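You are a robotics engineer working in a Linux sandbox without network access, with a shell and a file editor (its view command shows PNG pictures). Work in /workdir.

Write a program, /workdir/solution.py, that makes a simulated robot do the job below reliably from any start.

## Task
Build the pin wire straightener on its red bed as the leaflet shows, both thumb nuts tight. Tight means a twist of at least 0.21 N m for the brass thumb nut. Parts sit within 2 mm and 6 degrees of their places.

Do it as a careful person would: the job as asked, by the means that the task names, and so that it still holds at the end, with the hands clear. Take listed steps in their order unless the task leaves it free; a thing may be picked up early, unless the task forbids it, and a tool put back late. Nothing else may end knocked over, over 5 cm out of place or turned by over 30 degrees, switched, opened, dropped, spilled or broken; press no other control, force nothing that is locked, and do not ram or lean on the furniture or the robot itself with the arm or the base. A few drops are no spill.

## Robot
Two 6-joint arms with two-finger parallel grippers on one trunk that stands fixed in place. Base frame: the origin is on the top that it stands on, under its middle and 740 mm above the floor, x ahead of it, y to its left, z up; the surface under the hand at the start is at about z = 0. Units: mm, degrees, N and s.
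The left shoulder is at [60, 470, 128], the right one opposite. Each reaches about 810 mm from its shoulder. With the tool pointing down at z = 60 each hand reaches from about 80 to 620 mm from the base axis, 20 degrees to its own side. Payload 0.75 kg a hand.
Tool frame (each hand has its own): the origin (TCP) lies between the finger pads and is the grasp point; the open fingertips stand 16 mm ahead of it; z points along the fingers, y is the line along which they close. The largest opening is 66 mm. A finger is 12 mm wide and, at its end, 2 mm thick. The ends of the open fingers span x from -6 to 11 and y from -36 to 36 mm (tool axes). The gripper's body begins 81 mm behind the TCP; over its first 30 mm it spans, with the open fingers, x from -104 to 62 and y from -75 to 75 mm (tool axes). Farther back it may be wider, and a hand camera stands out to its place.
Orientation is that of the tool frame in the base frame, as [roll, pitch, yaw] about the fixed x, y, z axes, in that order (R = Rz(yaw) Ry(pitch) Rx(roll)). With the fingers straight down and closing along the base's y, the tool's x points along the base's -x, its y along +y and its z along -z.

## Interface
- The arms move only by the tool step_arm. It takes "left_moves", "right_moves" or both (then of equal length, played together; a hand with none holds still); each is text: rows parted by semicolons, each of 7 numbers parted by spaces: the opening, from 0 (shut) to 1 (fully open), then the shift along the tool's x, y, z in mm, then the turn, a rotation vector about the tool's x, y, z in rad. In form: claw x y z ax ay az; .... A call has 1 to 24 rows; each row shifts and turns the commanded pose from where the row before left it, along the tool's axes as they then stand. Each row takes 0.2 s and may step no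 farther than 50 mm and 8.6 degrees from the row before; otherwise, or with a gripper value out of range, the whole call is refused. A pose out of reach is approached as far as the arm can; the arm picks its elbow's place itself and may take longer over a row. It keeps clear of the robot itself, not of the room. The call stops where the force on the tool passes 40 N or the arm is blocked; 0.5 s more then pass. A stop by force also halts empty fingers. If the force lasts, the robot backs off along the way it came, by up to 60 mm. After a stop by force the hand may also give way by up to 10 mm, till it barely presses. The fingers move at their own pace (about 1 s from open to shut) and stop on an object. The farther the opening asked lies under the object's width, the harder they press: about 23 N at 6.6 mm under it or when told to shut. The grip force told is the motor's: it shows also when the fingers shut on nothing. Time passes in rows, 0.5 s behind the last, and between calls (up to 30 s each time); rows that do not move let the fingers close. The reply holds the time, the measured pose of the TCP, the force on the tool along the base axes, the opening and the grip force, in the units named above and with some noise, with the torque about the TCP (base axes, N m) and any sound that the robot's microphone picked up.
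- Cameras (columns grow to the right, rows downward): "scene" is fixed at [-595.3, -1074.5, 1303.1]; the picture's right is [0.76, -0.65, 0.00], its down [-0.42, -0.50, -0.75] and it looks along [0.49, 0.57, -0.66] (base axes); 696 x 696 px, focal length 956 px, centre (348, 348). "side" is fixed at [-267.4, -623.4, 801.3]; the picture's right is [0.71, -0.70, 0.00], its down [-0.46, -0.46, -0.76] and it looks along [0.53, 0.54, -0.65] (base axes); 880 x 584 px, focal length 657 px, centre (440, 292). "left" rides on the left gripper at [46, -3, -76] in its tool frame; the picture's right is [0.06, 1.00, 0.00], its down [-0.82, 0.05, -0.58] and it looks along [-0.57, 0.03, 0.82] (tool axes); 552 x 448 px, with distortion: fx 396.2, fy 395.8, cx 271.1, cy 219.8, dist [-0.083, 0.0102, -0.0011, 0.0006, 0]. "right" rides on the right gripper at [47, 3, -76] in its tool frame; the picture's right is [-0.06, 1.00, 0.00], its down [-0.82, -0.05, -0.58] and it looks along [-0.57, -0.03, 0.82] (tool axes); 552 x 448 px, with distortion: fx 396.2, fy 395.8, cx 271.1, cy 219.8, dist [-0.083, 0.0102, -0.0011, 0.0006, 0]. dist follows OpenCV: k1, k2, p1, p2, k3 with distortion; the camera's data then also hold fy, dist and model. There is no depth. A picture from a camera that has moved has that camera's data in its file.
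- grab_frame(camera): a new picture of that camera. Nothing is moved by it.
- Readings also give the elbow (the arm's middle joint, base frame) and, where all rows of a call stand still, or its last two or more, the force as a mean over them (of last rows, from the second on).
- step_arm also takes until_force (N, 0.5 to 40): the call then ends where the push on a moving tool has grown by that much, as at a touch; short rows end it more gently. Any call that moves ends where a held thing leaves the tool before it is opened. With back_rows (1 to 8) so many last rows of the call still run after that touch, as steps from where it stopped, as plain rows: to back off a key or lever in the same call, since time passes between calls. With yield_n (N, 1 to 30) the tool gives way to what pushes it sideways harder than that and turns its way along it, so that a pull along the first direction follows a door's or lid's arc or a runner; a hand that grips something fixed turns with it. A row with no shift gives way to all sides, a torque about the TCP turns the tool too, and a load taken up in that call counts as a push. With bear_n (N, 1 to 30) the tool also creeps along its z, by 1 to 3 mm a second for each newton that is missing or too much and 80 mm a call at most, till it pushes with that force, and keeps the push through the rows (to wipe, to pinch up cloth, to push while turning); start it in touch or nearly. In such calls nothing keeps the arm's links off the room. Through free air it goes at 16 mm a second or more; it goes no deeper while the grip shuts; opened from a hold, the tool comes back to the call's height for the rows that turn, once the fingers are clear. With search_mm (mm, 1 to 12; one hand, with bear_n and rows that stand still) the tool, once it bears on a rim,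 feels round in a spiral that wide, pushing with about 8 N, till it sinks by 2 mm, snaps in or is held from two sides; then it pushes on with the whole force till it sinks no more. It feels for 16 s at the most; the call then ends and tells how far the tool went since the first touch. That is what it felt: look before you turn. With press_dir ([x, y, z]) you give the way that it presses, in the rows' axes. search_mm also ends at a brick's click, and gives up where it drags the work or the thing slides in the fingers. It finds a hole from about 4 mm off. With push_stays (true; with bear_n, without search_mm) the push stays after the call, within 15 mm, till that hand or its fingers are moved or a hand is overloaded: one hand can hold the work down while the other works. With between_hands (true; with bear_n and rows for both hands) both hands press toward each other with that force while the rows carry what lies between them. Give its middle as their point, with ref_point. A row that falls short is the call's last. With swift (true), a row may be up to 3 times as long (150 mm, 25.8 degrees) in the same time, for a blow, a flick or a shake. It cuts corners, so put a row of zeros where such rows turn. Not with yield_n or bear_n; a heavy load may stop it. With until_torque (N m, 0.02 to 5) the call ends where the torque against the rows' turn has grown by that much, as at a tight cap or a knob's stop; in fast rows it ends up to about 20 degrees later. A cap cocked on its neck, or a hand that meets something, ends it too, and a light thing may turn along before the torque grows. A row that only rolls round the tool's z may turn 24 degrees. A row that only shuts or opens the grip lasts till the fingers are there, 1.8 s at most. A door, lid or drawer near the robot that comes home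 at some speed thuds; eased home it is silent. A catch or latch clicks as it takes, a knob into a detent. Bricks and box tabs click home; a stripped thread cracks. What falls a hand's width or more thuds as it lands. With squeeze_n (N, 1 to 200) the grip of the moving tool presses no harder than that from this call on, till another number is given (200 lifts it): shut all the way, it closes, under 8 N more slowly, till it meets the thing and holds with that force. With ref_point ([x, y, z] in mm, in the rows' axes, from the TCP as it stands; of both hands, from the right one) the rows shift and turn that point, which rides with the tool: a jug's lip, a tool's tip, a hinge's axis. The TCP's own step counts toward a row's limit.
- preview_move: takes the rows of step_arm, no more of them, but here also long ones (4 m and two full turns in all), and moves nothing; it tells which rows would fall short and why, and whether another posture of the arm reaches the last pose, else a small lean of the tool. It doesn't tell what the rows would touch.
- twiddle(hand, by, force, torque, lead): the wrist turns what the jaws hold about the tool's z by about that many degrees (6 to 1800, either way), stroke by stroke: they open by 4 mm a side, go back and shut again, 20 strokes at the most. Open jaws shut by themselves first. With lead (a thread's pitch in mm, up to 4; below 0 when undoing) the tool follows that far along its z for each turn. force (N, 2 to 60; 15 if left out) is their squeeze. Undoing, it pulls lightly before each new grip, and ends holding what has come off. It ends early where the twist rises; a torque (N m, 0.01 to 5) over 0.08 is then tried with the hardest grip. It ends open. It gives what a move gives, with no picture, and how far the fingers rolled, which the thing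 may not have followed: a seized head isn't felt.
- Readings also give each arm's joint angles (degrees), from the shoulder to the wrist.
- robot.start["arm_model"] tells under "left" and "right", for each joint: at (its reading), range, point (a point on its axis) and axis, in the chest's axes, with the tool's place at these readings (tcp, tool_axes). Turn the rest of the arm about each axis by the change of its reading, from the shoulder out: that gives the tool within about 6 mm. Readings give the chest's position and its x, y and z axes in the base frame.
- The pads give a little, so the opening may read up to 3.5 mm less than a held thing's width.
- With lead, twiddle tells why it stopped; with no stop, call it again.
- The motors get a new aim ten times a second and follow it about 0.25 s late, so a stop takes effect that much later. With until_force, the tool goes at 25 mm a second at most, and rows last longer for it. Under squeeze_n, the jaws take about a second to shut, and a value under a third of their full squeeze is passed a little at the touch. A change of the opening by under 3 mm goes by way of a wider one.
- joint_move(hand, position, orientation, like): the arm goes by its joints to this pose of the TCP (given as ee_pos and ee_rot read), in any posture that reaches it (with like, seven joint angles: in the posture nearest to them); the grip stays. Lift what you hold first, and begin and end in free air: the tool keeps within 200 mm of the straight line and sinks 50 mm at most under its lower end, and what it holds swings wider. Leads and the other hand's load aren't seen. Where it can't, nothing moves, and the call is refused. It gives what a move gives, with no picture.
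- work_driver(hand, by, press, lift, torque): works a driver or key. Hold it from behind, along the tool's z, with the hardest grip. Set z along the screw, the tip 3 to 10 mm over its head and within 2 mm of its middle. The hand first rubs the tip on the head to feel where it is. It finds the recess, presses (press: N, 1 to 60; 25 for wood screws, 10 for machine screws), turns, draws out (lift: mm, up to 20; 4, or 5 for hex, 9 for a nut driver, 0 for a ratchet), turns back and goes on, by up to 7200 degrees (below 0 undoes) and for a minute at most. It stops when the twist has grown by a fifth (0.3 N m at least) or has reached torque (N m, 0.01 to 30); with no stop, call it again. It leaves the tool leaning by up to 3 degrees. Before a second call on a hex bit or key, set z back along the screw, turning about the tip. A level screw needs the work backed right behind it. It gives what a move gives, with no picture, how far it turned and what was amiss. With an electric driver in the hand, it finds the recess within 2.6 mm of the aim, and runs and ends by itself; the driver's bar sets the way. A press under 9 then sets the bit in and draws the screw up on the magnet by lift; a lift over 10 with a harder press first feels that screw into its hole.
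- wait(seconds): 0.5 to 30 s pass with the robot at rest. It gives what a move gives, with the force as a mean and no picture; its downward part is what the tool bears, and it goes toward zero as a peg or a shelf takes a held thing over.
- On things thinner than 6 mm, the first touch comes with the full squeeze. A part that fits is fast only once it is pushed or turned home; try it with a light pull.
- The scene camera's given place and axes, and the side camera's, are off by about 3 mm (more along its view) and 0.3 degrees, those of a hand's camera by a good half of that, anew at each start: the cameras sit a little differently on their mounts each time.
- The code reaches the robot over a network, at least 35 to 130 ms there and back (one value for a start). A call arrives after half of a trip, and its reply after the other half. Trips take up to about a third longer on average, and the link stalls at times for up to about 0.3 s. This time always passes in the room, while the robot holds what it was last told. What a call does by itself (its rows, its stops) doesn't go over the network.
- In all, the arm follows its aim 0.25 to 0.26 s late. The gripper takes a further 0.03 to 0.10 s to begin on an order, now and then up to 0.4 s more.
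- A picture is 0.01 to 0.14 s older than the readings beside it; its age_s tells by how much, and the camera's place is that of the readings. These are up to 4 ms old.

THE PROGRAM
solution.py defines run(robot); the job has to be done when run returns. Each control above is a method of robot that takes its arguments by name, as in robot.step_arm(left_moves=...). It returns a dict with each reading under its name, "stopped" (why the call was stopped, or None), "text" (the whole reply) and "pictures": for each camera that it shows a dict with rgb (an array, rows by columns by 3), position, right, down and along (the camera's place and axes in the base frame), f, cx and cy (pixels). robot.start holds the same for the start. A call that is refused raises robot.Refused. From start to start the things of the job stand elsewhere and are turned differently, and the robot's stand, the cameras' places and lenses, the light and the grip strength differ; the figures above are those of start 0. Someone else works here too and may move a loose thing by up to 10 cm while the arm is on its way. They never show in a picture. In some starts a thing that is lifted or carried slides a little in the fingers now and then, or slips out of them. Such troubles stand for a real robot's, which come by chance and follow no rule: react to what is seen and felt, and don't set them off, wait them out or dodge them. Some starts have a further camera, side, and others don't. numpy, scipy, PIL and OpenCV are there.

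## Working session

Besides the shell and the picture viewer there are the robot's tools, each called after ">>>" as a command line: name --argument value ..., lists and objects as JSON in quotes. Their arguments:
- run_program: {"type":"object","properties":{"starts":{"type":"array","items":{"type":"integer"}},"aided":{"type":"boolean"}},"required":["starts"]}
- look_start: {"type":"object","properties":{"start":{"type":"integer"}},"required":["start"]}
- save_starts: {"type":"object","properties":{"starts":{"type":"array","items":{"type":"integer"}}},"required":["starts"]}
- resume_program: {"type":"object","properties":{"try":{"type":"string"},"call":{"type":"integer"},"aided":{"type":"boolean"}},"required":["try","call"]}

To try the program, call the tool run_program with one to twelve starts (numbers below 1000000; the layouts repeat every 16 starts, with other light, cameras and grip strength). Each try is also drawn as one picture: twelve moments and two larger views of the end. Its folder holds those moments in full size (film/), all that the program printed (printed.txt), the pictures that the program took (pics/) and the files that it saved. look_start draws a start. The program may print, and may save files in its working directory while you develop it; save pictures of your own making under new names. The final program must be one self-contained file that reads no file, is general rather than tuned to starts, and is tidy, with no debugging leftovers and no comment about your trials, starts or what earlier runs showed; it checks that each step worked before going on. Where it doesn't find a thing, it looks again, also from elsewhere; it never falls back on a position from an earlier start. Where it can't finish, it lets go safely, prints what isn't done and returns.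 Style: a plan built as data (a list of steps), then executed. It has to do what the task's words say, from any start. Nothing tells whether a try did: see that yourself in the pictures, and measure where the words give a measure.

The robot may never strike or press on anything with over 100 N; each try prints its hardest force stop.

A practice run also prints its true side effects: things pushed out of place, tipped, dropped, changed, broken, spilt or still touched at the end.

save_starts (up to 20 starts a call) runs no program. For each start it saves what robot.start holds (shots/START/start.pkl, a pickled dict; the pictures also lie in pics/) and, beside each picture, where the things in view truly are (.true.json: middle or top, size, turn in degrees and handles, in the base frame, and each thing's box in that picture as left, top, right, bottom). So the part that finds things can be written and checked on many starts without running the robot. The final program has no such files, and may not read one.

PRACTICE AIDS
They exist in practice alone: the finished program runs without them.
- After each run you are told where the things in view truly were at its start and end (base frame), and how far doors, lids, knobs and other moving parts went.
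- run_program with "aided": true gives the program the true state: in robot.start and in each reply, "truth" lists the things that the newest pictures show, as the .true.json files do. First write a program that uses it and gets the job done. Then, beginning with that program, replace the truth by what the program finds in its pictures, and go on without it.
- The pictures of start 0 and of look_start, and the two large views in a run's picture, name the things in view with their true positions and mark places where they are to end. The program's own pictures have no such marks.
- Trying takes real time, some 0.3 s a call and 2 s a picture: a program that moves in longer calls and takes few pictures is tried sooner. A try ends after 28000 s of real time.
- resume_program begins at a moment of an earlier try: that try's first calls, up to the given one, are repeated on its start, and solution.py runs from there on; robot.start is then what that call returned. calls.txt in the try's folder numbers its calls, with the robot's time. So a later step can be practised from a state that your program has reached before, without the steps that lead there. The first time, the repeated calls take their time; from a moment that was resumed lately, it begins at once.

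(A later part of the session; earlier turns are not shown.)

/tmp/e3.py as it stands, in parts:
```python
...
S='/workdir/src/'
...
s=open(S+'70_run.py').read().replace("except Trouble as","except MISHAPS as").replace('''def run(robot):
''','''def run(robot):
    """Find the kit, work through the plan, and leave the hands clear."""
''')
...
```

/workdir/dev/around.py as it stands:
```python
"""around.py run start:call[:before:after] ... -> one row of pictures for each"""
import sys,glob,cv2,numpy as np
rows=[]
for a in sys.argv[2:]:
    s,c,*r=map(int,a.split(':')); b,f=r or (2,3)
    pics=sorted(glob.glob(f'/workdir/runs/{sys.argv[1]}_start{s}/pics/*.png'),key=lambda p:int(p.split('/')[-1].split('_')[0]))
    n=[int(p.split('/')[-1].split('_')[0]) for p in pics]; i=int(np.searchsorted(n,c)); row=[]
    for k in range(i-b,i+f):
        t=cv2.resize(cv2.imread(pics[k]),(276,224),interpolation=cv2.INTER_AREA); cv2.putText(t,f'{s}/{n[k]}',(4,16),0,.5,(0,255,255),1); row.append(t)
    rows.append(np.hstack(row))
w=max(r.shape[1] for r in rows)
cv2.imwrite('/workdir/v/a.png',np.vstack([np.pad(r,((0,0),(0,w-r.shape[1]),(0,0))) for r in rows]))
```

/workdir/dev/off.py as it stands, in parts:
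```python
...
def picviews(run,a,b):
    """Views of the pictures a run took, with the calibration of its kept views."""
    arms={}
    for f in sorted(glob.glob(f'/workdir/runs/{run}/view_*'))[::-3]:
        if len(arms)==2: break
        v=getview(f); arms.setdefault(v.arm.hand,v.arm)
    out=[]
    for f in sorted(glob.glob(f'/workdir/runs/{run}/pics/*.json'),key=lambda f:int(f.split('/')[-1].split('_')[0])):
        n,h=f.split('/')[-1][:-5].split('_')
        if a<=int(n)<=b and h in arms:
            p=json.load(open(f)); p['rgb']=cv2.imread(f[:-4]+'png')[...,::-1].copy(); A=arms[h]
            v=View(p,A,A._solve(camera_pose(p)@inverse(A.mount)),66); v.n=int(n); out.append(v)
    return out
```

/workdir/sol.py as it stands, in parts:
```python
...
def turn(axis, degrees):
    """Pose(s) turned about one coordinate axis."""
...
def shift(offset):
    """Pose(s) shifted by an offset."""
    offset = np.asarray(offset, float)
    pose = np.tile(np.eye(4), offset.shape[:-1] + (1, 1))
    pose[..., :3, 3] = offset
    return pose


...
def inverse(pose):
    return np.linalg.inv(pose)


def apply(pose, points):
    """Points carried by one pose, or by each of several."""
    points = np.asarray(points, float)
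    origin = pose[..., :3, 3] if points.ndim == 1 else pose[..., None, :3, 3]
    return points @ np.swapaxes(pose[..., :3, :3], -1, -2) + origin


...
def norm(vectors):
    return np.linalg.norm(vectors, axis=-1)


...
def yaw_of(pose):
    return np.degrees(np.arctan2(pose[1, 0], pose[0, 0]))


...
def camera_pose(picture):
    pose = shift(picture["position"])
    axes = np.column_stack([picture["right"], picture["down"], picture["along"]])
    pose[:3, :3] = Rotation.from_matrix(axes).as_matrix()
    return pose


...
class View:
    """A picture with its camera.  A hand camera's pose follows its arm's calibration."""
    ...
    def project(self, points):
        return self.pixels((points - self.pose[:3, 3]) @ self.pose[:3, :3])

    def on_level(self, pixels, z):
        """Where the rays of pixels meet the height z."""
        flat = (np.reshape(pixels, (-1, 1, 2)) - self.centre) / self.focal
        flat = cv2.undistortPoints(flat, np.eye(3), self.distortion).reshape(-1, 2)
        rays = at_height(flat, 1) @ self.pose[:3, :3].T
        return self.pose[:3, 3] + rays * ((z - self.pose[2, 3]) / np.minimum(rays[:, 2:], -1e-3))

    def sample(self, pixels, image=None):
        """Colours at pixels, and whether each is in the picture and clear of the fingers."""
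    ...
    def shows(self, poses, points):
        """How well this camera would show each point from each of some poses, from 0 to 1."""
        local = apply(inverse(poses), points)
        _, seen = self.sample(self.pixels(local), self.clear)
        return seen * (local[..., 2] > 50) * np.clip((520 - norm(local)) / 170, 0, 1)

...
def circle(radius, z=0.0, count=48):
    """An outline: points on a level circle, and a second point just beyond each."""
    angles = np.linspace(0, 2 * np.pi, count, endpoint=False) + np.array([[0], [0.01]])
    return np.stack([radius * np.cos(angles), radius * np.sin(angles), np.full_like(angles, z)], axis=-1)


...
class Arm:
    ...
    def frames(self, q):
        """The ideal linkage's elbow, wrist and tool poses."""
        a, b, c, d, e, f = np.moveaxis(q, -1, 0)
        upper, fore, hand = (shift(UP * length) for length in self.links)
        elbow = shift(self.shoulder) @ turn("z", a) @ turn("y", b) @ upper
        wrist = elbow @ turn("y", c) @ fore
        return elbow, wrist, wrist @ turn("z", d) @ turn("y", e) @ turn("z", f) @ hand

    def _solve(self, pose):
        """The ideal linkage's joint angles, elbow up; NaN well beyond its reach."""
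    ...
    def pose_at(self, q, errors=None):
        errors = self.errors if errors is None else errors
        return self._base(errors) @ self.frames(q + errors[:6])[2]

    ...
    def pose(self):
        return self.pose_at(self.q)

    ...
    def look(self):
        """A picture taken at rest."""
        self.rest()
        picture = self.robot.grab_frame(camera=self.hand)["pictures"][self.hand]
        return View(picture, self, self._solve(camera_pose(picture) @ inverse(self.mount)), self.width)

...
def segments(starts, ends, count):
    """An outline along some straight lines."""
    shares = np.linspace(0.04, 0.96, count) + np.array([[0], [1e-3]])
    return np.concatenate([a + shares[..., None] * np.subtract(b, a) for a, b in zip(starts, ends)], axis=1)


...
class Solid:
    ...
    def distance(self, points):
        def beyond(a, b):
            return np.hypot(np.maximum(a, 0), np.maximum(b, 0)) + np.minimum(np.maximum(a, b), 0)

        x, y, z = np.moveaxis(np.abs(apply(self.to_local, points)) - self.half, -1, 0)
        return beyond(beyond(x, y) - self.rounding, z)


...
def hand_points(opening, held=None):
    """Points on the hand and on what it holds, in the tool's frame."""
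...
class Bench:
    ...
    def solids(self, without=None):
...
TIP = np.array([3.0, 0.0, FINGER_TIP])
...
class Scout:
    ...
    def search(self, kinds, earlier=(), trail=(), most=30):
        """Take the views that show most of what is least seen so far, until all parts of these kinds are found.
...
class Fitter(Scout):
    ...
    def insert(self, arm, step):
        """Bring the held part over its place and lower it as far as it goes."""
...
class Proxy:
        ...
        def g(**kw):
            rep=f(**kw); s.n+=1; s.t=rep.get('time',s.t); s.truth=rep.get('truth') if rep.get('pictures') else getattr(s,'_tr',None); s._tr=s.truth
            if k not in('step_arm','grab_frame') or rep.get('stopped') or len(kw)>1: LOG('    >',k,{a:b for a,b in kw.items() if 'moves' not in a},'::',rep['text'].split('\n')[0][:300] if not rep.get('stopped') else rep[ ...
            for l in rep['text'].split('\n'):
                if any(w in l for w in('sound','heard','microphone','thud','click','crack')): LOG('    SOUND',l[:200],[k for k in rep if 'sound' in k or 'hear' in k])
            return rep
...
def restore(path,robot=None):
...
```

```bash
cd /workdir && python3 dev/around.py 024 81:224:2:1 87:640:0:3 93:261:0:3 96:247:2:1; python3 - <<'EOF'
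import cv2,numpy as np
a=cv2.imread('/workdir/v/a.png'); h=224
cv2.imwrite('/workdir/v/a.png',np.vstack([np.hstack([a[:h],a[h:2*h]]),np.hstack([a[2*h:3*h],a[3*h:]])]))
EOF
grep -E "INJECT|TROUBLE|tumbled!|stopped in" runs/024_start87/out.txt | head -16 | cut -c1-200; for s in 82 94 88; do echo == $s;  grep -E "INJECT|TROUBLE|tumbled!|SLIP" runs/024_start$s/out.txt | tac | awk '/INJECT/{n++} {print} n>=1{exit}' | tac | cut -c1-130 | head -6; done; cat dev/off.py | head -30
```

```text
[102 149] INJECT axle 1 11 [334.59  32.98  99.45] 0.0
[102 149] TROUBLE the arm was injected
[154 215]   tumbled! [ 495.9  -111.17   84.26] [ 0.43 -0.84 -0.34] 0.45 3
[177 253]   tumbled! [ 515.15 -110.56   43.51] [-0.32 -0.95  0.02] 0.35 3
[183 263]   tumbled! [ 516.47 -114.57   47.69] [-0.26 -0.94  0.23] 0.36 3
[201 287]   tumbled! [346.88 143.89  66.18] [-0.81 -0.45  0.37] 0.37 3
[225 316]   tumbled! [501.36 168.78  78.51] [-0.6  -0.56  0.57] 0.48 3
[354 500] INJECT axle 4 11 [305.22  -6.23  95.23] 0.2
[354 500] TROUBLE the arm was injected
[373 530]   tumbled! [476.24 105.34   4.97] [ 0.02 -1.    0.02] 0.64 3
[409 579]   tumbled! [ 513.98 -154.23   49.63] [ 0.79 -0.55 -0.26] 0.41 3
[418 594]   tumbled! [348.23 120.61  17.77] [-0.11 -0.84 -0.53] 0.61 3
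[423 620]     > step_arm {} :: stopped in row 1 (left hand): the force on the tool passed its limit at 40 N (the readings are from after the stop); the commanded pose is now the measured one
[426 622]     > step_arm {} :: stopped in row 1 (left hand): the force on the tool passed its limit at 42 N (the readings are from after the stop); the commanded pose is now the measured one
[429 625]     > step_arm {} :: stopped in row 1 (left hand): the force on the tool passed its limit at 45 N (the readings are from after the stop); the commanded pose is now the measured one
[436 631] TROUBLE the fingers did not close well on the axle
== 82
[788 885] INJECT roller 12 24 [ 328.13 -127.99  101.75] 0.0
[788 885] TROUBLE the arm was injected
[789 886]   SLIP roller [ 328.13 -127.99  101.75]
[804 911]   tumbled! [ 411.6  -232.1    24.03] [ 0.06 -0.    1.  ] 0.53 3
[832 970]   tumbled! [ 284.48 -155.45   13.67] [ 0.7  -0.26  0.67] 0.38 3
[840 990] TROUBLE no roller is to be seen
== 94
[920 1164] INJECT roller 10 21 [ 289.84 -180.62   96.49] 0.0
[920 1164] TROUBLE the arm was injected
[921 1165]   SLIP roller [ 289.84 -180.62   96.49]
[935 1193]   tumbled! [136.3  -68.91  14.33] [-0.65 -0.02  0.76] 0.44 3
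[957 1238]   tumbled! [ 638.27 -257.24   37.14] [ 0.12 -0.02  0.99] 0.32 3
[979 1281]   tumbled! [259.32 188.62  53.99] [ 0.19 -0.08  0.98] 0.22 3
== 88
[1080 1172] INJECT thumb nut 0 14 [296.06 140.57 129.11] 0.0
[1080 1172] TROUBLE the arm was injected
[1081 1173]   SLIP thumb nut [296.06 140.57 129.11]
[1123 1252]   tumbled! [525.79 -31.51  88.37] [ 0.45 -0.18  0.88] 0.45 3
[1126 1257] TROUBLE no thumb nut is to be seen
[1135 1272]   tumbled! [206.61 101.96   9.48] [-0.22  0.53  0.82] 0.49 3
import sys,pickle,json,glob,time; sys.path.insert(0,'/workdir')
from sol import *
np.set_printoptions(precision=2,suppress=True,linewidth=170)
class Fake:
    def __init__(s,k): s.start=pickle.load(open(f'/workdir/shots/{k}/start.pkl','rb'))
def load(run):
    k=int(run.split('start')[-1]); d=pickle.load(open(f'/workdir/runs/{run}/data.pkl','rb')); R=Fake(k)
    arms={h:Arm(R,h) for h in('left','right')}
    for a,e in zip(arms.values(),d['errors']): a.errors=e
    d['bedpose']=d['bed'] if np.ndim(d['bed'])==2 else flat_pose(*d['bed']); d['k']=k
    d['arms']=arms; d['views']=[View(p,arms[h],q,o) for h,p,q,o in d['views']]; d['fixed']=[View(p) for p in d['fixed']]
    return d
def truth(k):
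    T={}
    for f in glob.glob(f'/workdir/shots/{k%16}/pics/*.true.json'):
        d=json.load(open(f))
        for t in (d if isinstance(d,list) else d.get('things',d.get('truth'))): T[(t['name'],tuple(np.round(t['centre']).astype(int)))]=t
    return [(n,np.array(t['centre'])) for (n,_),t in T.items()]
def true_bench(k):
    R=Fake(k); arms=[Arm(R,h) for h in('left','right')]; T=truth(k); B=Bench([a.shoulder for a in arms])
    ax=np.mean([c for n,c in T if 'axle' in n],axis=0); 
    pl=[c for n,c in T if 'plate' in n]; bed=pl[0][:2]-[70,-290] if pl else ax[:2]-[50,280]
    B.bed=flat_pose(*bed,0); B.rack=flat_pose(*(bed+[50,280]),0); B.stand=flat_pose(*(bed+[70,-290]),0)
    B.leaflet=find_leaflet([View(p) for c,p in R.start['pictures'].items() if c in('scene','side')])
    B.parts=[Part(AXLE,B.rack@shift([*s,60])) for s in RACK_SLOTS]+[Part(PLATE,B.stand@shift([0,0,24]))]
    for n,c in T:
        for kd in(SPACER,ROLLER):
            if kd.name in n and 'axle' not in n: B.parts.append(Part(kd,shift([*c[:2],kd.height])))
    return arms,B
_F=None
```

View /workdir/v/a.png

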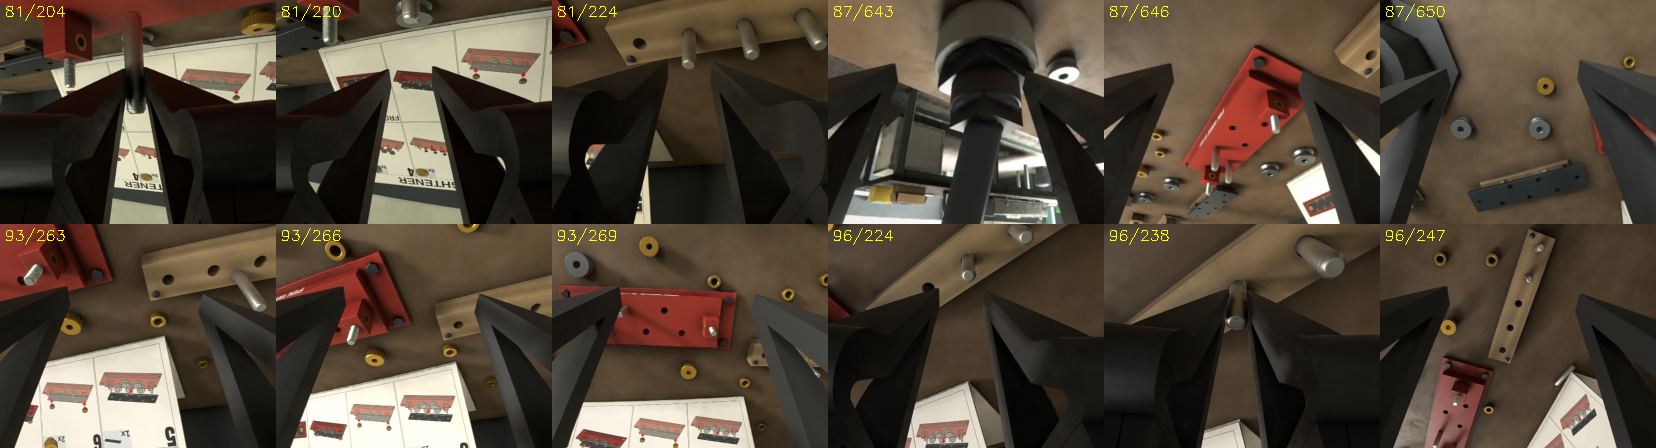

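```bash
cd /workdir && ls runs/024_start81/pics/*.png | sed 's/.*\///; s/_.*//' | sort -n | tr '\n' ' ' | cut -c1-420; echo; grep grab runs/024_start81/calls.txt | cut -d' ' -f1 | tr '\n' ' ' | cut -c1-420; echo; ls runs/024_start81/ | grep pkl | tr '\n' ' ' | cut -c1-1200; echo; grep -c . runs/024_start81/calls.txt; tail -2 runs/024_start81/out.txt; ls runs/024_start81/pics | tail -4
```

```text
000 000 000 000 001 002 006 007 010 014 018 022 025 029 032 036 039 043 046 051 055 059 063 066 070 073 077 080 084 087 091 095 098 102 116 124 127 131 134 138 141 144 149 151 154 158 161 165 168 172 184 191 194 197 201 204 220 224 239 248 251 254 257 261 273 279 282 285 288 293 297 301 304 307 310 314 317 320 323 326 329 333 336 339 342 345 349 353 356 359 362 366 369 373 387 394 414 418 431 437 460 464 477 483 502 

1 2 5 6 9 12 15 18 21 24 27 30 33 36 39 43 46 49 52 55 58 61 64 67 70 73 76 79 82 85 98 105 108 111 114 117 120 123 127 129 132 135 138 141 144 147 159 165 168 171 174 177 192 196 210 218 221 224 227 230 242 247 250 253 256 260 264 267 270 273 276 279 282 285 288 291 294 297 300 303 306 309 312 316 319 322 325 328 331 334 348 355 374 377 390 396 418 421 434 440 458 461 464 467 470 473 476 480 483 486 489 492 495 498 

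ck_0082_survey.pkl ck_0102_trouble.pkl ck_0127_trouble.pkl ck_0192_step0.pkl ck_0214_trouble.pkl ck_0244_trouble.pkl ck_0247_trouble.pkl ck_0260_trouble.pkl ck_0276_trouble.pkl ck_0374_step1.pkl ck_0418_step2.pkl ck_0458_step3.pkl ck_0458_trouble.pkl ck_0514_trouble.pkl ck_0570_trouble.pkl ck_0629_trouble.pkl ck_0685_trouble.pkl ck_0738_trouble.pkl ck_0797_trouble.pkl ck_0853_trouble.pkl trace.pkl view_0085_look_axle.pkl view_0098_shut_axle.pkl view_0105_done_axle.pkl view_0127_look_axle.pkl view_0129_done_axle.pkl view_0144_tumbled_axle.pkl view_0147_look_axle.pkl view_0159_shut_axle.pkl view_0165_hover_axle.pkl view_0168_hover_axle.pkl view_0171_hover_axle.pkl view_0174_hover_axle.pkl view_0177_hover_axle.pkl view_0192_done_axle.pkl view_0196_look_axle.pkl view_0210_shut_axle.pkl view_0224_tumbled_axle.pkl view_0230_look_axle.pkl view_0242_miss_axle.pkl view_0247_look_axle.pkl view_0256_tumbled_axle.pkl view_0260_look_axle.pkl view_0270_tumbled_axle.pkl view_0276_look_axle.pkl view_0285_tumbled_axle.pkl view_0306_tumbled_axle.pkl view_0325_tumbled_axle.pkl view_0331_tumbled_axle.pkl view_0334_look_axle.pkl view_0348_shut_axle.pkl view_0355_hover_axle.pkl view_0374_done_axle.pkl v

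854
[853 1418]   swing left [300.1 439.9 260. ] 0 0.0 25.0
[854 1421] END
907_left.json
907_left.png
910_left.json
910_left.png
```

```bash
cd /workdir && cat > dev/load.py <<'EOF'
"""load(run, call): the Fitter of the checkpoint before a call; views(run, fitter, a, b): the hand views between two calls"""
import sys,glob,json,pickle; sys.path.insert(0,'/workdir')
import sol; from sol import *
sol.LOG=lambda *a:None; sol.keep_view=lambda *a,**k:None
def load(run,call):
    ck=[p for p in sorted(glob.glob(f'/workdir/runs/{run}/ck_*.pkl')) if int(p.split('ck_')[1][:4])<=call][-1]
    return restore(ck)
def views(run,f,a,b):
    d=f'/workdir/runs/{run}'; calls=[int(l.split()[0]) for l in open(d+'/calls.txt') if 'grab_frame' in l]
    pics=sorted((p for p in glob.glob(d+'/pics/*.json') if '/000_' not in p and 'true' not in p),key=lambda p:int(p.split('/')[-1].split('_')[0]))
    out={}
    for c,p in zip(calls,pics):
        hand=p[:-5].split('_')[-1]
        if a<=c<=b and hand in('left','right'):
            pic=json.load(open(p)); pic['rgb']=cv2.imread(p[:-4]+'png')[...,::-1].copy(); arm=f.arms[hand=='right']
            out[c]=View(pic,arm,arm._solve(camera_pose(pic)@inverse(arm.mount)),66.)
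    return out
def crop(v,p,r=60,size=200,text='',draw=None):
    px=v.project(np.array(p,float)); s=r*v.focal[0]/norm(np.array(p)-v.pose[:3,3]); k=size/(2*s)
    t=cv2.warpAffine(v.picture['rgb'][...,::-1],np.array([[k,0,size/2-k*px[0]],[0,k,size/2-k*px[1]]]),(size,size),flags=cv2.INTER_CUBIC)
    if draw is not None:
        for q in (v.project(draw)-px)*k+size/2: cv2.circle(t,tuple(int(x) for x in q),1,(0,255,0),-1)
    cv2.putText(t,text,(3,13),0,.45,(0,255,255),1); return t
def sheet(tiles,cols=8,name='a'):
    tiles=list(tiles)
    while len(tiles)%cols: tiles.append(tiles[0]*0)
    cv2.imwrite(f'/workdir/v/{name}.png',np.vstack([np.hstack(tiles[i:i+cols]) for i in range(0,len(tiles),cols)]))
def best_views(run,a,b,p,n=4):
    f=load(run,a); V=views(run,f,a,b); p=np.array(p,float)
    sc={c:v.shows(v.pose[None],p[None])[0,0]*(1000-norm(p-v.pose[:3,3])) for c,v in V.items()}
    return f,V,sorted(c for c in sorted(sc,key=lambda c:-sc[c])[:n] if sc[c]>0)
EOF
python3 - <<'EOF'
import sys; sys.path.insert(0,'/workdir/dev')
from load import *
T=[]
for run,a,b,p in [('024_start81',214,228,(338,82,5)),('024_start96',213,250,(463,187,5)),('024_start87',354,400,(476,105,5)),('024_start87',102,230,(350,247,50)),('024_start93',214,258,(392,470,50)),('024_start82',788,840,(299,-154,18)),('024_start94',920,960,(136,-70,18)),('024_start88',1080,1160,(206,102,10))]:
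    f,V,cs=best_views(run,a,b,p)
    t=[crop(V[c],p,55,190,f'{run[9:]}/{c}') for c in cs]; T+=t+[t[0]*0]*(4-len(t))
sheet(T)
EOF
```

```text
Traceback (most recent call last):
  File "<stdin>", line 2, in <module>
  File "/workdir/dev/load.py", line 3, in <module>
    import sol; from sol import *
    ^^^^^^^^^^
  File "/workdir/sol.py", line 2099, in <module>
    _k=int(os.getcwd().split('start')[-1]); _rng=np.random.default_rng(_k); _armed=[False]
ValueError: invalid literal for int() with base 10: '/workdir'
```

View /workdir/v/a.png

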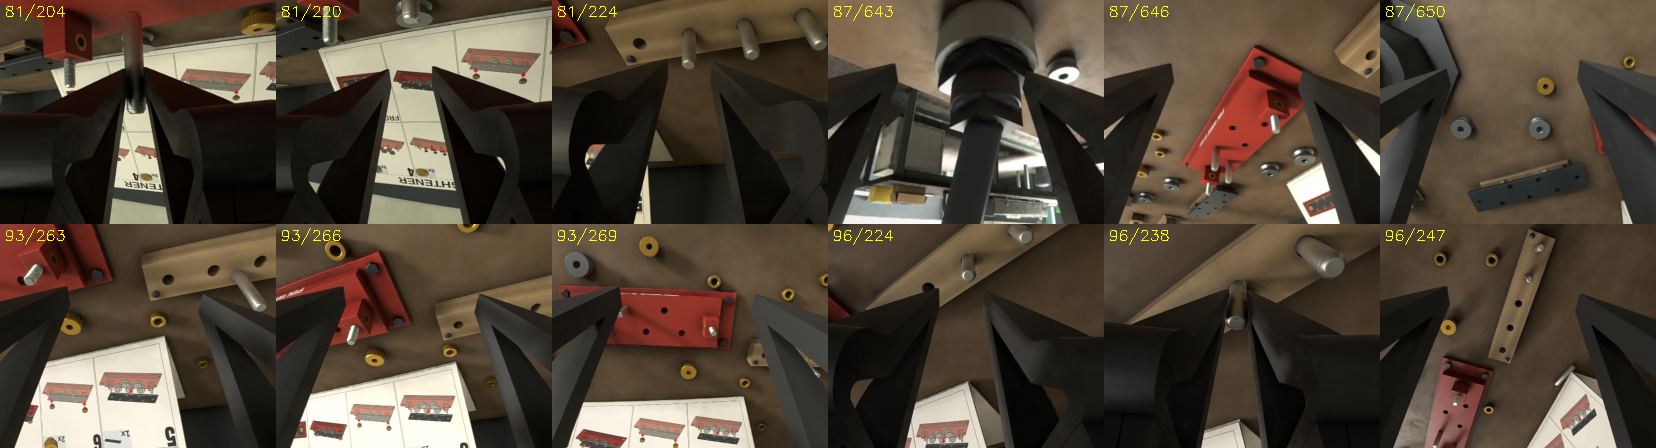

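```bash
cd /workdir && echo 'cd /workdir; cat src/*.py dev/harness.py > sol.py; python3 -m py_compile sol.py' > mk.sh && chmod +x mk.sh && ./mk.sh && cat > /tmp/v1.py <<'EOF'
import sys; sys.path.insert(0,'/workdir/dev')
from load import *
T=[]
for run,a,b,p in [('024_start81',214,228,(338,82,5)),('024_start96',213,250,(463,187,5)),('024_start87',354,400,(476,105,5)),('024_start87',102,230,(350,247,50)),('024_start93',214,258,(392,470,50)),('024_start82',788,840,(299,-154,18)),('024_start94',920,960,(136,-70,18)),('024_start88',1080,1160,(206,102,10))]:
    f,V,cs=best_views(run,a,b,p)
    t=[crop(V[c],p,55,190,f'{run[9:]}/{c}') for c in cs]; T+=t+[t[0]*0]*(4-len(t))
sheet(T)
EOF
python3 /tmp/v1.py
```

```text
(no output)
```

View /workdir/v/a.png

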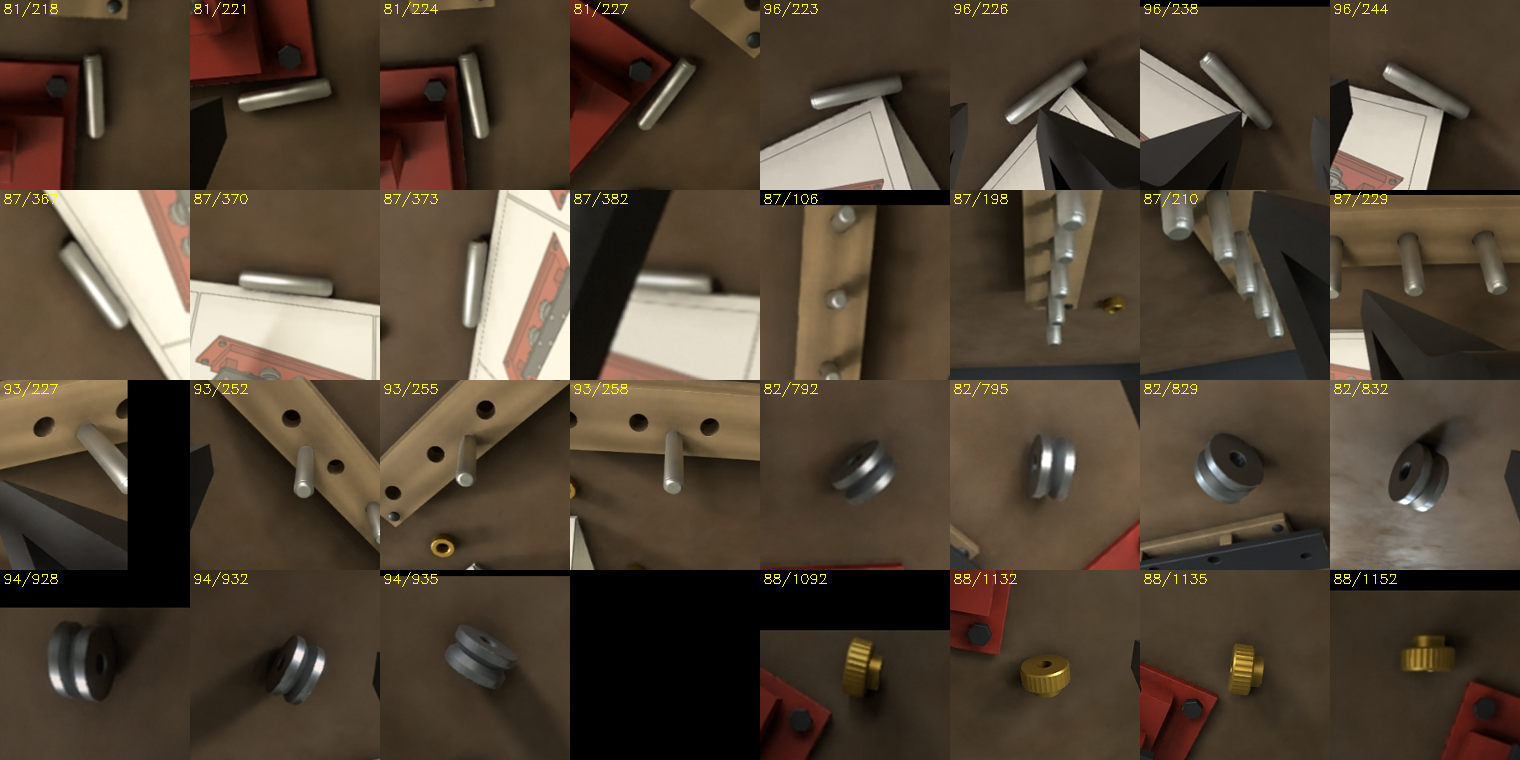

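```bash
cd /workdir
awk '/^\[418 /,/^\[437 /' runs/024_start87/out.txt | cut -c1-150 | head -14; cat > /tmp/v2.py <<'EOF'
import sys; sys.path.insert(0,'/workdir/dev')
from load import *
f=load('024_start87',410); V=views('024_start87',f,405,445)
sheet([crop(v,(348,120,18),70,220,str(c)) for c,v in V.items()][:7],7)
import glob
for p in sorted(glob.glob('/workdir/runs/024_start87/view_04[0-4]*.pkl')):
    d=pickle.load(open(p,'rb')); print(p.split('/')[-1],[(np.round(t['centre']).astype(int).tolist()) for t in d['truth'] or [] if 'axle' in t['name']])
print(d['truth'][0] if d['truth'] else '')
EOF
python3 /tmp/v2.py | cut -c1-300
```

```text
[418 594]   tumbled! [348.23 120.61  17.77] [-0.11 -0.84 -0.53] 0.61 3
[418 594]  search left [277.5   93.38 235.  ] 2.6 []
[418 594] STEP put the axle at (-17.5, -28) on the bed [345.47  98.78   3.92] 71.47 ('left', 90, 195, 165) [200.  20.   5.]
[418 594]   swing left [323.77  74.68  68.76] 0 0.0 7.2
[421 617]   sight axle [345.47  98.78   3.92] [345.98  98.13   3.56] 0.98
[422 619]    centre 3.73 31.23 28.0
[423 620]     > step_arm {} :: stopped in row 1 (left hand): the force on the tool passed its limit at 40 N (the readings are from after the stop); th
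[423 620]    centre 4.2 31.04 -0.3
[424 620]    centre 4.06 31.37 14.3
[425 621]    centre 4.35 31.59 27.3
[426 622]     > step_arm {} :: stopped in row 1 (left hand): the force on the tool passed its limit at 42 N (the readings are from after the stop); th
[426 622]    centre 5.68 31.9 0.0
[427 623]    centre 6.12 29.98 13.7
[428 624]    centre 5.67 29.75 28.3
view_0409_tumbled_axle.pkl [[330, 324, 34], [330, 282, 34], [336, 120, 19], [297, -96, 32], [464, 106, 5]]
view_0418_tumbled_axle.pkl [[330, 324, 34], [330, 282, 34], [336, 120, 19], [297, -96, 32], [464, 106, 5]]
view_0421_look_axle.pkl [[330, 324, 34], [330, 282, 34], [336, 120, 19], [297, -96, 32], [464, 106, 5]]
view_0434_miss_axle.pkl [[330, 324, 34], [330, 282, 34], [336, 120, 19], [297, -96, 32], [464, 106, 5]]
view_0440_look_axle.pkl [[330, 324, 34], [330, 282, 34], [336, 120, 19], [297, -96, 32], [464, 106, 5]]
view_0449_shut_axle.pkl [[330, 324, 34], [330, 282, 34], [338, 120, 19], [297, -96, 32], [464, 106, 5]]
{'name': 'roller axle', 'centre': [330.0, 324.0, 34.0], 'size': [10.0, 10.0, 52.0], 'yaw': -90.0, 'tilt': 0, 'foot_top_z': [8.0, 60.0]}
```

View /workdir/v/a.png

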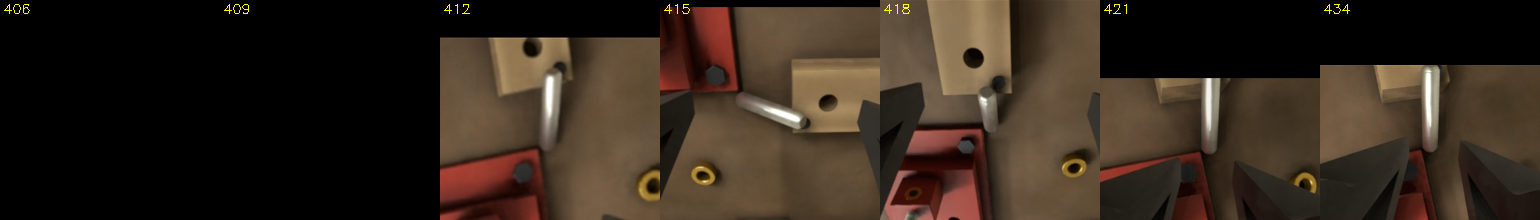

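```bash
cd /workdir && cat > /tmp/v3.py <<'EOF'
import sys; sys.path.insert(0,'/workdir/dev')
from load import *
f=load('024_start87',436); T=pickle.load(open('/workdir/runs/024_start87/trace.pkl','rb')); arm=f.arms[0]
for t in T:
    if t['n'] in(420,422,423,425):
        P=arm.pose_at(t['q']); pts=hand_points(22); W=apply(P,pts); S=f.bench.solids()
        D=np.array([s.distance(W) for s in S]); i,j=np.unravel_index(D.argmin(),D.shape)
        print(t['n'],t['q'],'F',t['F'],'M',t['M'],'tip',apply(P,TIP),'\n   nearest',round(D.min(),1),'solid',i,inverse(S[i].to_local)[:3,3],'pt',pts[j],W[j],'lowest',W[:,2].min().round(1))
        F,M=np.array(t['F']),np.array(t['M'])*1000
        if norm(F)>20: print('   line of force through',apply(inverse(P),P[:3,3]+np.cross(F,M)/(F@F)),'dir',F@P[:3,:3]/norm(F))
print(P); print(f.bench.bed[:3,3],f.bench.rack[:3,3],f.bench.leaflet[:3,3],yaw_of(f.bench.leaflet),arm.frames(t['q'])[0][:3,3],arm.frames(t['q'])[1][:3,3])
EOF
python3 /tmp/v3.py
```

```text
420 [-67.69  52.08  53.84  27.63  97.88  29.07] F [-1.2, 4.8, -1.1] M [-0.11, 0.02, -0.05] tip [327.92  83.13  56.79] 
   nearest 5.5 solid 17 [291.74  57.05   9.  ] pt [ -8.26 -24.06 -15.5 ] [293.82  64.68  71.85] lowest 49.6
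422 [-67.21  50.56  58.92  29.01  93.89  28.7 ] F [-7.6, 2.6, 28.0] M [-0.69, 0.96, -0.29] tip [333.08  93.55  46.79] 
   nearest 8.4 solid 17 [291.74  57.05   9.  ] pt [-10.6  -28.35 -28.5 ] [289.56  69.11  69.63] lowest 39.4
   line of force through [-28.67 -24.65 -17.79] dir [ 0.56 -0.05 -0.83]
423 [-66.75  50.69  58.47  28.41  94.01  28.93] F [0.3, 0.2, -0.3] M [-0.05, 0.0, 0.01] tip [334.78  93.89  46.6 ] 
   nearest 8.4 solid 17 [291.74  57.05   9.  ] pt [-10.6  -28.35 -28.5 ] [291.69  69.18  69.99] lowest 39.4
425 [-66.88  50.76  58.36  28.71  94.17  28.41] F [-8.8, 11.7, 27.3] M [-0.86, 0.93, -0.59] tip [334.81  93.62  47.15] 
   nearest 7.9 solid 17 [291.74  57.05   9.  ] pt [-10.6  -28.35 -28.5 ] [291.65  68.68  70.15] lowest 39.8
   line of force through [-27.83 -23.   -26.92] dir [ 0.75 -0.16 -0.64]
[[  0.11   0.94   0.34 328.93]
 [  0.84  -0.27   0.47  83.36]
 [  0.53   0.23  -0.82  59.04]
 [  0.     0.     0.     1.  ]]
[291.53 -40.95   0.  ] [340.43 235.39   0.  ] [483.  54.   0.] -0.9 [ -1.3  477.35 427.62] [294.32 442.38 465.08]
```

```bash
cd /workdir && cat > dev/axle_cases.py <<'EOF'
"""all three-view episodes for fallen axles -> axle_cases.pkl"""
import sys,re; sys.path.insert(0,'/workdir/dev')
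from load import *
C=[]
for d in sorted(glob.glob('/workdir/runs/01[78]_*')+glob.glob('/workdir/runs/024_*')):
    run=d.split('/')[-1]
    for p in sorted(glob.glob(d+'/view_*_tumbled_axle.pkl')):
        c=int(p.split('view_')[1][:4]); k=pickle.load(open(p,'rb'))
        m=re.search(rf'\[{c} \d+\]   tumbled! \[([^\]]*)\] \[([^\]]*)\] ([\d.]+)( \d)?',open(d+'/out.txt').read())
        if not m or (m.group(4) and int(m.group(4))<3): continue
        try: f=load(run,c)
        except Exception as e: continue
        V=list(views(run,f,c-30,c).values())[-3:]; pos=k['part'][:3,3]
        true=[t for t in k['truth'] or [] if 'axle' in t['name'] and t.get('tilt',0)>20 and norm(np.array(t['centre'])-pos)<25]
        key=(run,tuple(np.round(pos/12)))
        if any(x['key']==key for x in C): continue
        C.append(dict(key=key,run=run,c=c,pose=k['part'],support=float(m.group(3)),true=true[0] if true else None))
pickle.dump(C,open('/workdir/axle_cases.pkl','wb'))
for x in C:
    if x['true']: print(x['run'],x['c'],x['pose'][:3,3].round(),x['pose'][2,2].round(2),x['support'],x['true']['centre'],x['true']['tilt'])
print('false',sorted(x['support'] for x in C if not x['true']))
EOF
python3 dev/axle_cases.py
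```

```text
017_start72 242 [375.  98.   6.] -0.12 0.67 [373.0, 94.0, 5.0] 90
018_start81 119 [360. -10.   4.] -0.04 0.66 [358.0, -10.0, 5.0] 90
018_start84 131 [428.  83.   1.] -0.03 0.57 [417.0, 89.0, 5.0] 90
018_start87 133 [331. 175.  29.] -0.01 0.51 [320.0, 175.0, 29.0] 90
018_start87 151 [329. 179.  31.] -0.58 0.5 [320.0, 175.0, 29.0] 90
018_start87 163 [332. 175.  35.] -0.21 0.55 [320.0, 175.0, 29.0] 90
018_start87 178 [331. 174.  29.] -0.01 0.62 [320.0, 175.0, 29.0] 90
024_start81 144 [357. -16.   7.] 0.14 0.65 [356.0, -17.0, 5.0] 90
024_start81 224 [339.  83.  10.] -0.16 0.58 [337.0, 81.0, 5.0] 90
024_start84 132 [398.  84.   3.] -0.1 0.55 [390.0, 88.0, 5.0] 90
024_start84 153 [399.  84.   7.] -0.13 0.52 [390.0, 88.0, 5.0] 90
024_start84 286 [417. 152.   3.] -0.06 0.66 [407.0, 159.0, 5.0] 90
024_start84 379 [437. 110.   0.] -0.01 0.6 [427.0, 115.0, 5.0] 90
024_start84 449 [430.  15.   5.] 0.0 0.71 [422.0, 20.0, 5.0] 90
024_start87 373 [476. 105.   5.] 0.02 0.64 [464.0, 106.0, 5.0] 90
024_start87 418 [348. 121.  18.] -0.53 0.61 [336.0, 120.0, 19.0] 128
024_start96 247 [463. 187.   6.] -0.13 0.44 [461.0, 182.0, 5.0] 90
024_start96 303 [460. 191.  14.] 0.44 0.47 [461.0, 182.0, 5.0] 90
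false [0.28, 0.3, 0.31, 0.32, 0.32, 0.32, 0.32, 0.32, 0.33, 0.34, 0.34, 0.35, 0.35, 0.35, 0.35, 0.36, 0.36, 0.37, 0.37, 0.41, 0.43, 0.43, 0.44, 0.44, 0.45, 0.48, 0.48, 0.53, 0.53, 0.54, 0.62]
```

```bash
cd /workdir && cat > /tmp/x1.py <<'EOF'
import sys; sys.path.insert(0,'/workdir/dev')
from load import *
C=pickle.load(open('/workdir/axle_cases.pkl','rb'))
def facing(view,middles):
    x,y,z=np.moveaxis(apply(inverse(middles),view.pose[:3,3]),-1,0)
    return middles@turn('z',np.degrees(np.arctan2(y,x)))@turn('x',180*(z<0))
def body(margin):
    r,h=5+margin,26+margin
    s=np.array([(0,r,22),(0,-r,22)]); e=np.array([(-3.7,1.5,h),(3.7,1.5,-h)])
    return np.concatenate([segments(s,s*[1,1,-1],12),segments(e,e*[1,-1,1],3)],axis=1)[0]
def score(views,poses,mode,mi,mo):
    tot=n=0
    for v in views:
        tones=np.log((v.image+np.float32(6))/v.tint.astype(np.float32)); F=facing(v,poses)
        (i,seen),(o,_)=(v.sample(v.project(apply(F,body(m))),tones) for m in(mi,mo))
        grey=np.clip((i[...,2]-i[...,0])/0.15,0,1); d=i-o
        c={'norm':np.minimum(norm(d)/.35,1),'gnorm':grey*np.minimum(norm(d)/.35,1),'chroma':np.clip((d[...,2]-d[...,0])/.25,0,1),
           'both':np.clip((d[...,2]-d[...,0])/.3,0,1)*.5+.5*grey*np.minimum(norm(d)/.6,1)}[mode]
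        tot=tot+(c*seen).sum(1); n=n+seen.sum(1)
    return tot/np.maximum(n,20*len(views))
def fit(V,g,mode,mi,mo):
    px=V[0].project(g[:3,3]); t=np.arange(-42,43,7); places=np.vstack([V[0].on_level(px,z) for z in np.arange(2.5,60,2.5)])
    att=(g@turn('z',np.degrees(np.arctan2(g[2,1],g[2,0])))); a=lay=None
    yaw=np.degrees(np.arctan2(g[1,2],g[0,2])); att=(turn('z',yaw+t)[:,None]@turn('y',90+t)).reshape(-1,4,4)
    P=(shift(places)[:,None]@att).reshape(-1,4,4); s=score(V,P,mode,mi,mo); best=P[s.argmax()]
    rng=np.random.default_rng(0)
    for sc in(1,.7,.5,.3,.2):
        r=rng.normal(size=(300,5))*sc; r[0]=0
        P=best@shift(r[:,:3]*2)@turn('x',r[:,3]*4)@turn('y',r[:,4]*4); s=score(V,P,mode,mi,mo); best=P[s.argmax()]
    return best,s.max()
D=[]
for x in C:
    f=load(x['run'],x['c']); D.append(list(views(x['run'],f,x['c']-30,x['c']).values())[-3:])
for mode,mi,mo in [('gnorm',-1.5,1),('chroma',-1.5,1),('chroma',-2.2,.7),('both',-1.5,1),('both',-2.2,.7)]:
    R=[fit(V,x['pose'],mode,mi,mo) for V,x in zip(D,C)]
    print(mode,mi,mo,'true',np.array([s for (p,s),x in zip(R,C) if x['true']]))
    print('  dz',np.array([p[2,3]-x['true']['centre'][2] for (p,s),x in zip(R,C) if x['true']]).round().astype(int),'tilt',np.array([np.degrees(np.arcsin(abs(p[2,2]))) for (p,s),x in zip(R,C) if x['true']]).round().astype(int))
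    print('  false',np.sort([s for (p,s),x in zip(R,C) if not x['true']])[::-1][:12])
pickle.dump([(x,p,s) for (p,s),x in zip(R,C)],open('/tmp/r.pkl','wb'))
o=sorted([i for i,x in enumerate(C) if not x['true']],key=lambda i:-R[i][1])[:8]
sheet([crop(D[i][1],R[i][0][:3,3],55,190,f"{C[i]['run'][9:]}/{C[i]['c']} {R[i][1]:.2f} z{R[i][0][2,3]:.0f}",apply(facing(D[i][1],R[i][0]),body(0))) for i in o])
EOF
time python3 /tmp/x1.py
```

```text
Traceback (most recent call last):
  File "/tmp/x1.py", line 35, in <module>
    R=[fit(V,x['pose'],mode,mi,mo) for V,x in zip(D,C)]
       ~~~^^^^^^^^^^^^^^^^^^^^^^^^
  File "/tmp/x1.py", line 22, in fit
    px=V[0].project(g[:3,3]); t=np.arange(-42,43,7); places=np.vstack([V[0].on_level(px,z) for z in np.arange(2.5,60,2.5)])
       ~^^^
IndexError: list index out of range

real	0m8.340s
user	0m8.257s
sys	0m0.736s
```

View /workdir/v/a.png

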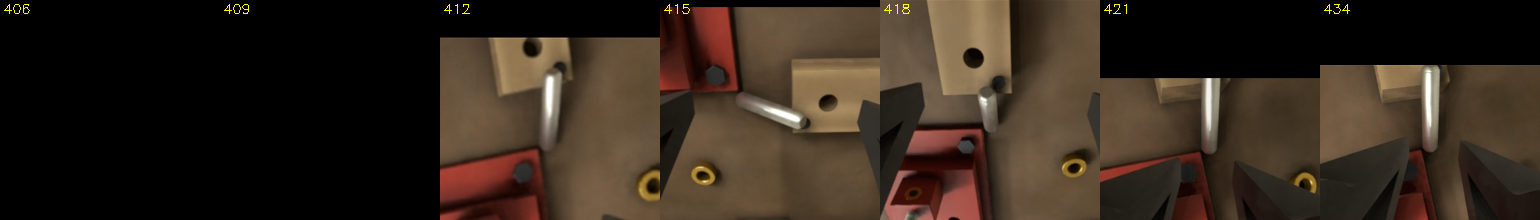

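```bash
cd /workdir && python3 - <<'EOF'
import pickle
C=[x for x in pickle.load(open('/workdir/axle_cases.pkl','rb')) if not x['run'].startswith('017')]
pickle.dump(C,open('/workdir/axle_cases.pkl','wb'))
EOF
time python3 /tmp/x1.py
```

```text
gnorm -1.5 1 true [0.92 1.   0.98 0.98 0.21 0.99 0.97 1.   1.   0.99 1.   1.   1.   1.   0.97 1.   0.87]
  dz [-1 -1  2  2 24  2  1  2  2  1  0  2  1  2  2  2  4] tilt [ 5  6  4  6 32  5  2  8  7  5  9  9  5  5 37 12 45]
  false [0.8  0.8  0.79 0.78 0.78 0.78 0.76 0.71 0.66 0.65 0.64 0.64]
chroma -1.5 1 true [0.94 0.84 0.98 0.97 0.12 0.96 0.96 1.   0.91 0.9  0.8  0.84 0.84 0.6  0.78 0.78 0.68]
  dz [ 2  1  1  2 28  1  1  2  3  2 -2  0  0  1  1 -2  1] tilt [ 3  2  5  5 22  5  1  4  4  3  2  2  2  0 36  1  7]
  false [0.64 0.62 0.59 0.54 0.53 0.52 0.5  0.47 0.46 0.46 0.43 0.43]
chroma -2.2 0.7 true [0.97 0.77 0.97 0.95 0.11 0.95 0.96 1.   0.87 0.89 0.76 0.81 0.8  0.65 0.79 0.71 0.7 ]
  dz [ 0  1  2  1 26  0  2  1  5  3 -1  4  0  1  3  2  0] tilt [ 0  3  2  1 37  1  3  0  4  2  4  4  3  0 38 11  8]
  false [0.65 0.65 0.62 0.61 0.54 0.53 0.53 0.47 0.47 0.46 0.44 0.43]
both -1.5 1 true [0.88 0.87 0.93 0.93 0.13 0.93 0.88 0.99 0.93 0.9  0.85 0.88 0.87 0.72 0.81 0.83 0.72]
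  dz [ 0  2  1  1 27  0  1  2  3  2 -1  1  0  4  2 -1  4] tilt [ 2  2  4  5 13  2  7  5  4  3  2  2  2  6 37  3 13]
  false [0.64 0.59 0.59 0.58 0.54 0.54 0.5  0.49 0.48 0.48 0.48 0.44]
both -2.2 0.7 true [0.94 0.84 0.93 0.92 0.14 0.92 0.94 0.99 0.91 0.91 0.83 0.86 0.85 0.77 0.82 0.83 0.71]
  dz [ 2  1  1  1 29  0  2  1  6  4  0  2  1  0  0  1  4] tilt [ 3  2  2  0 21  0  4  0  2  2  4  5  0  1 41  0 20]
  false [0.65 0.64 0.6  0.56 0.56 0.55 0.53 0.52 0.5  0.5  0.49 0.49]
real	1m37.566s
user	1m23.682s
sys	0m17.826s
```

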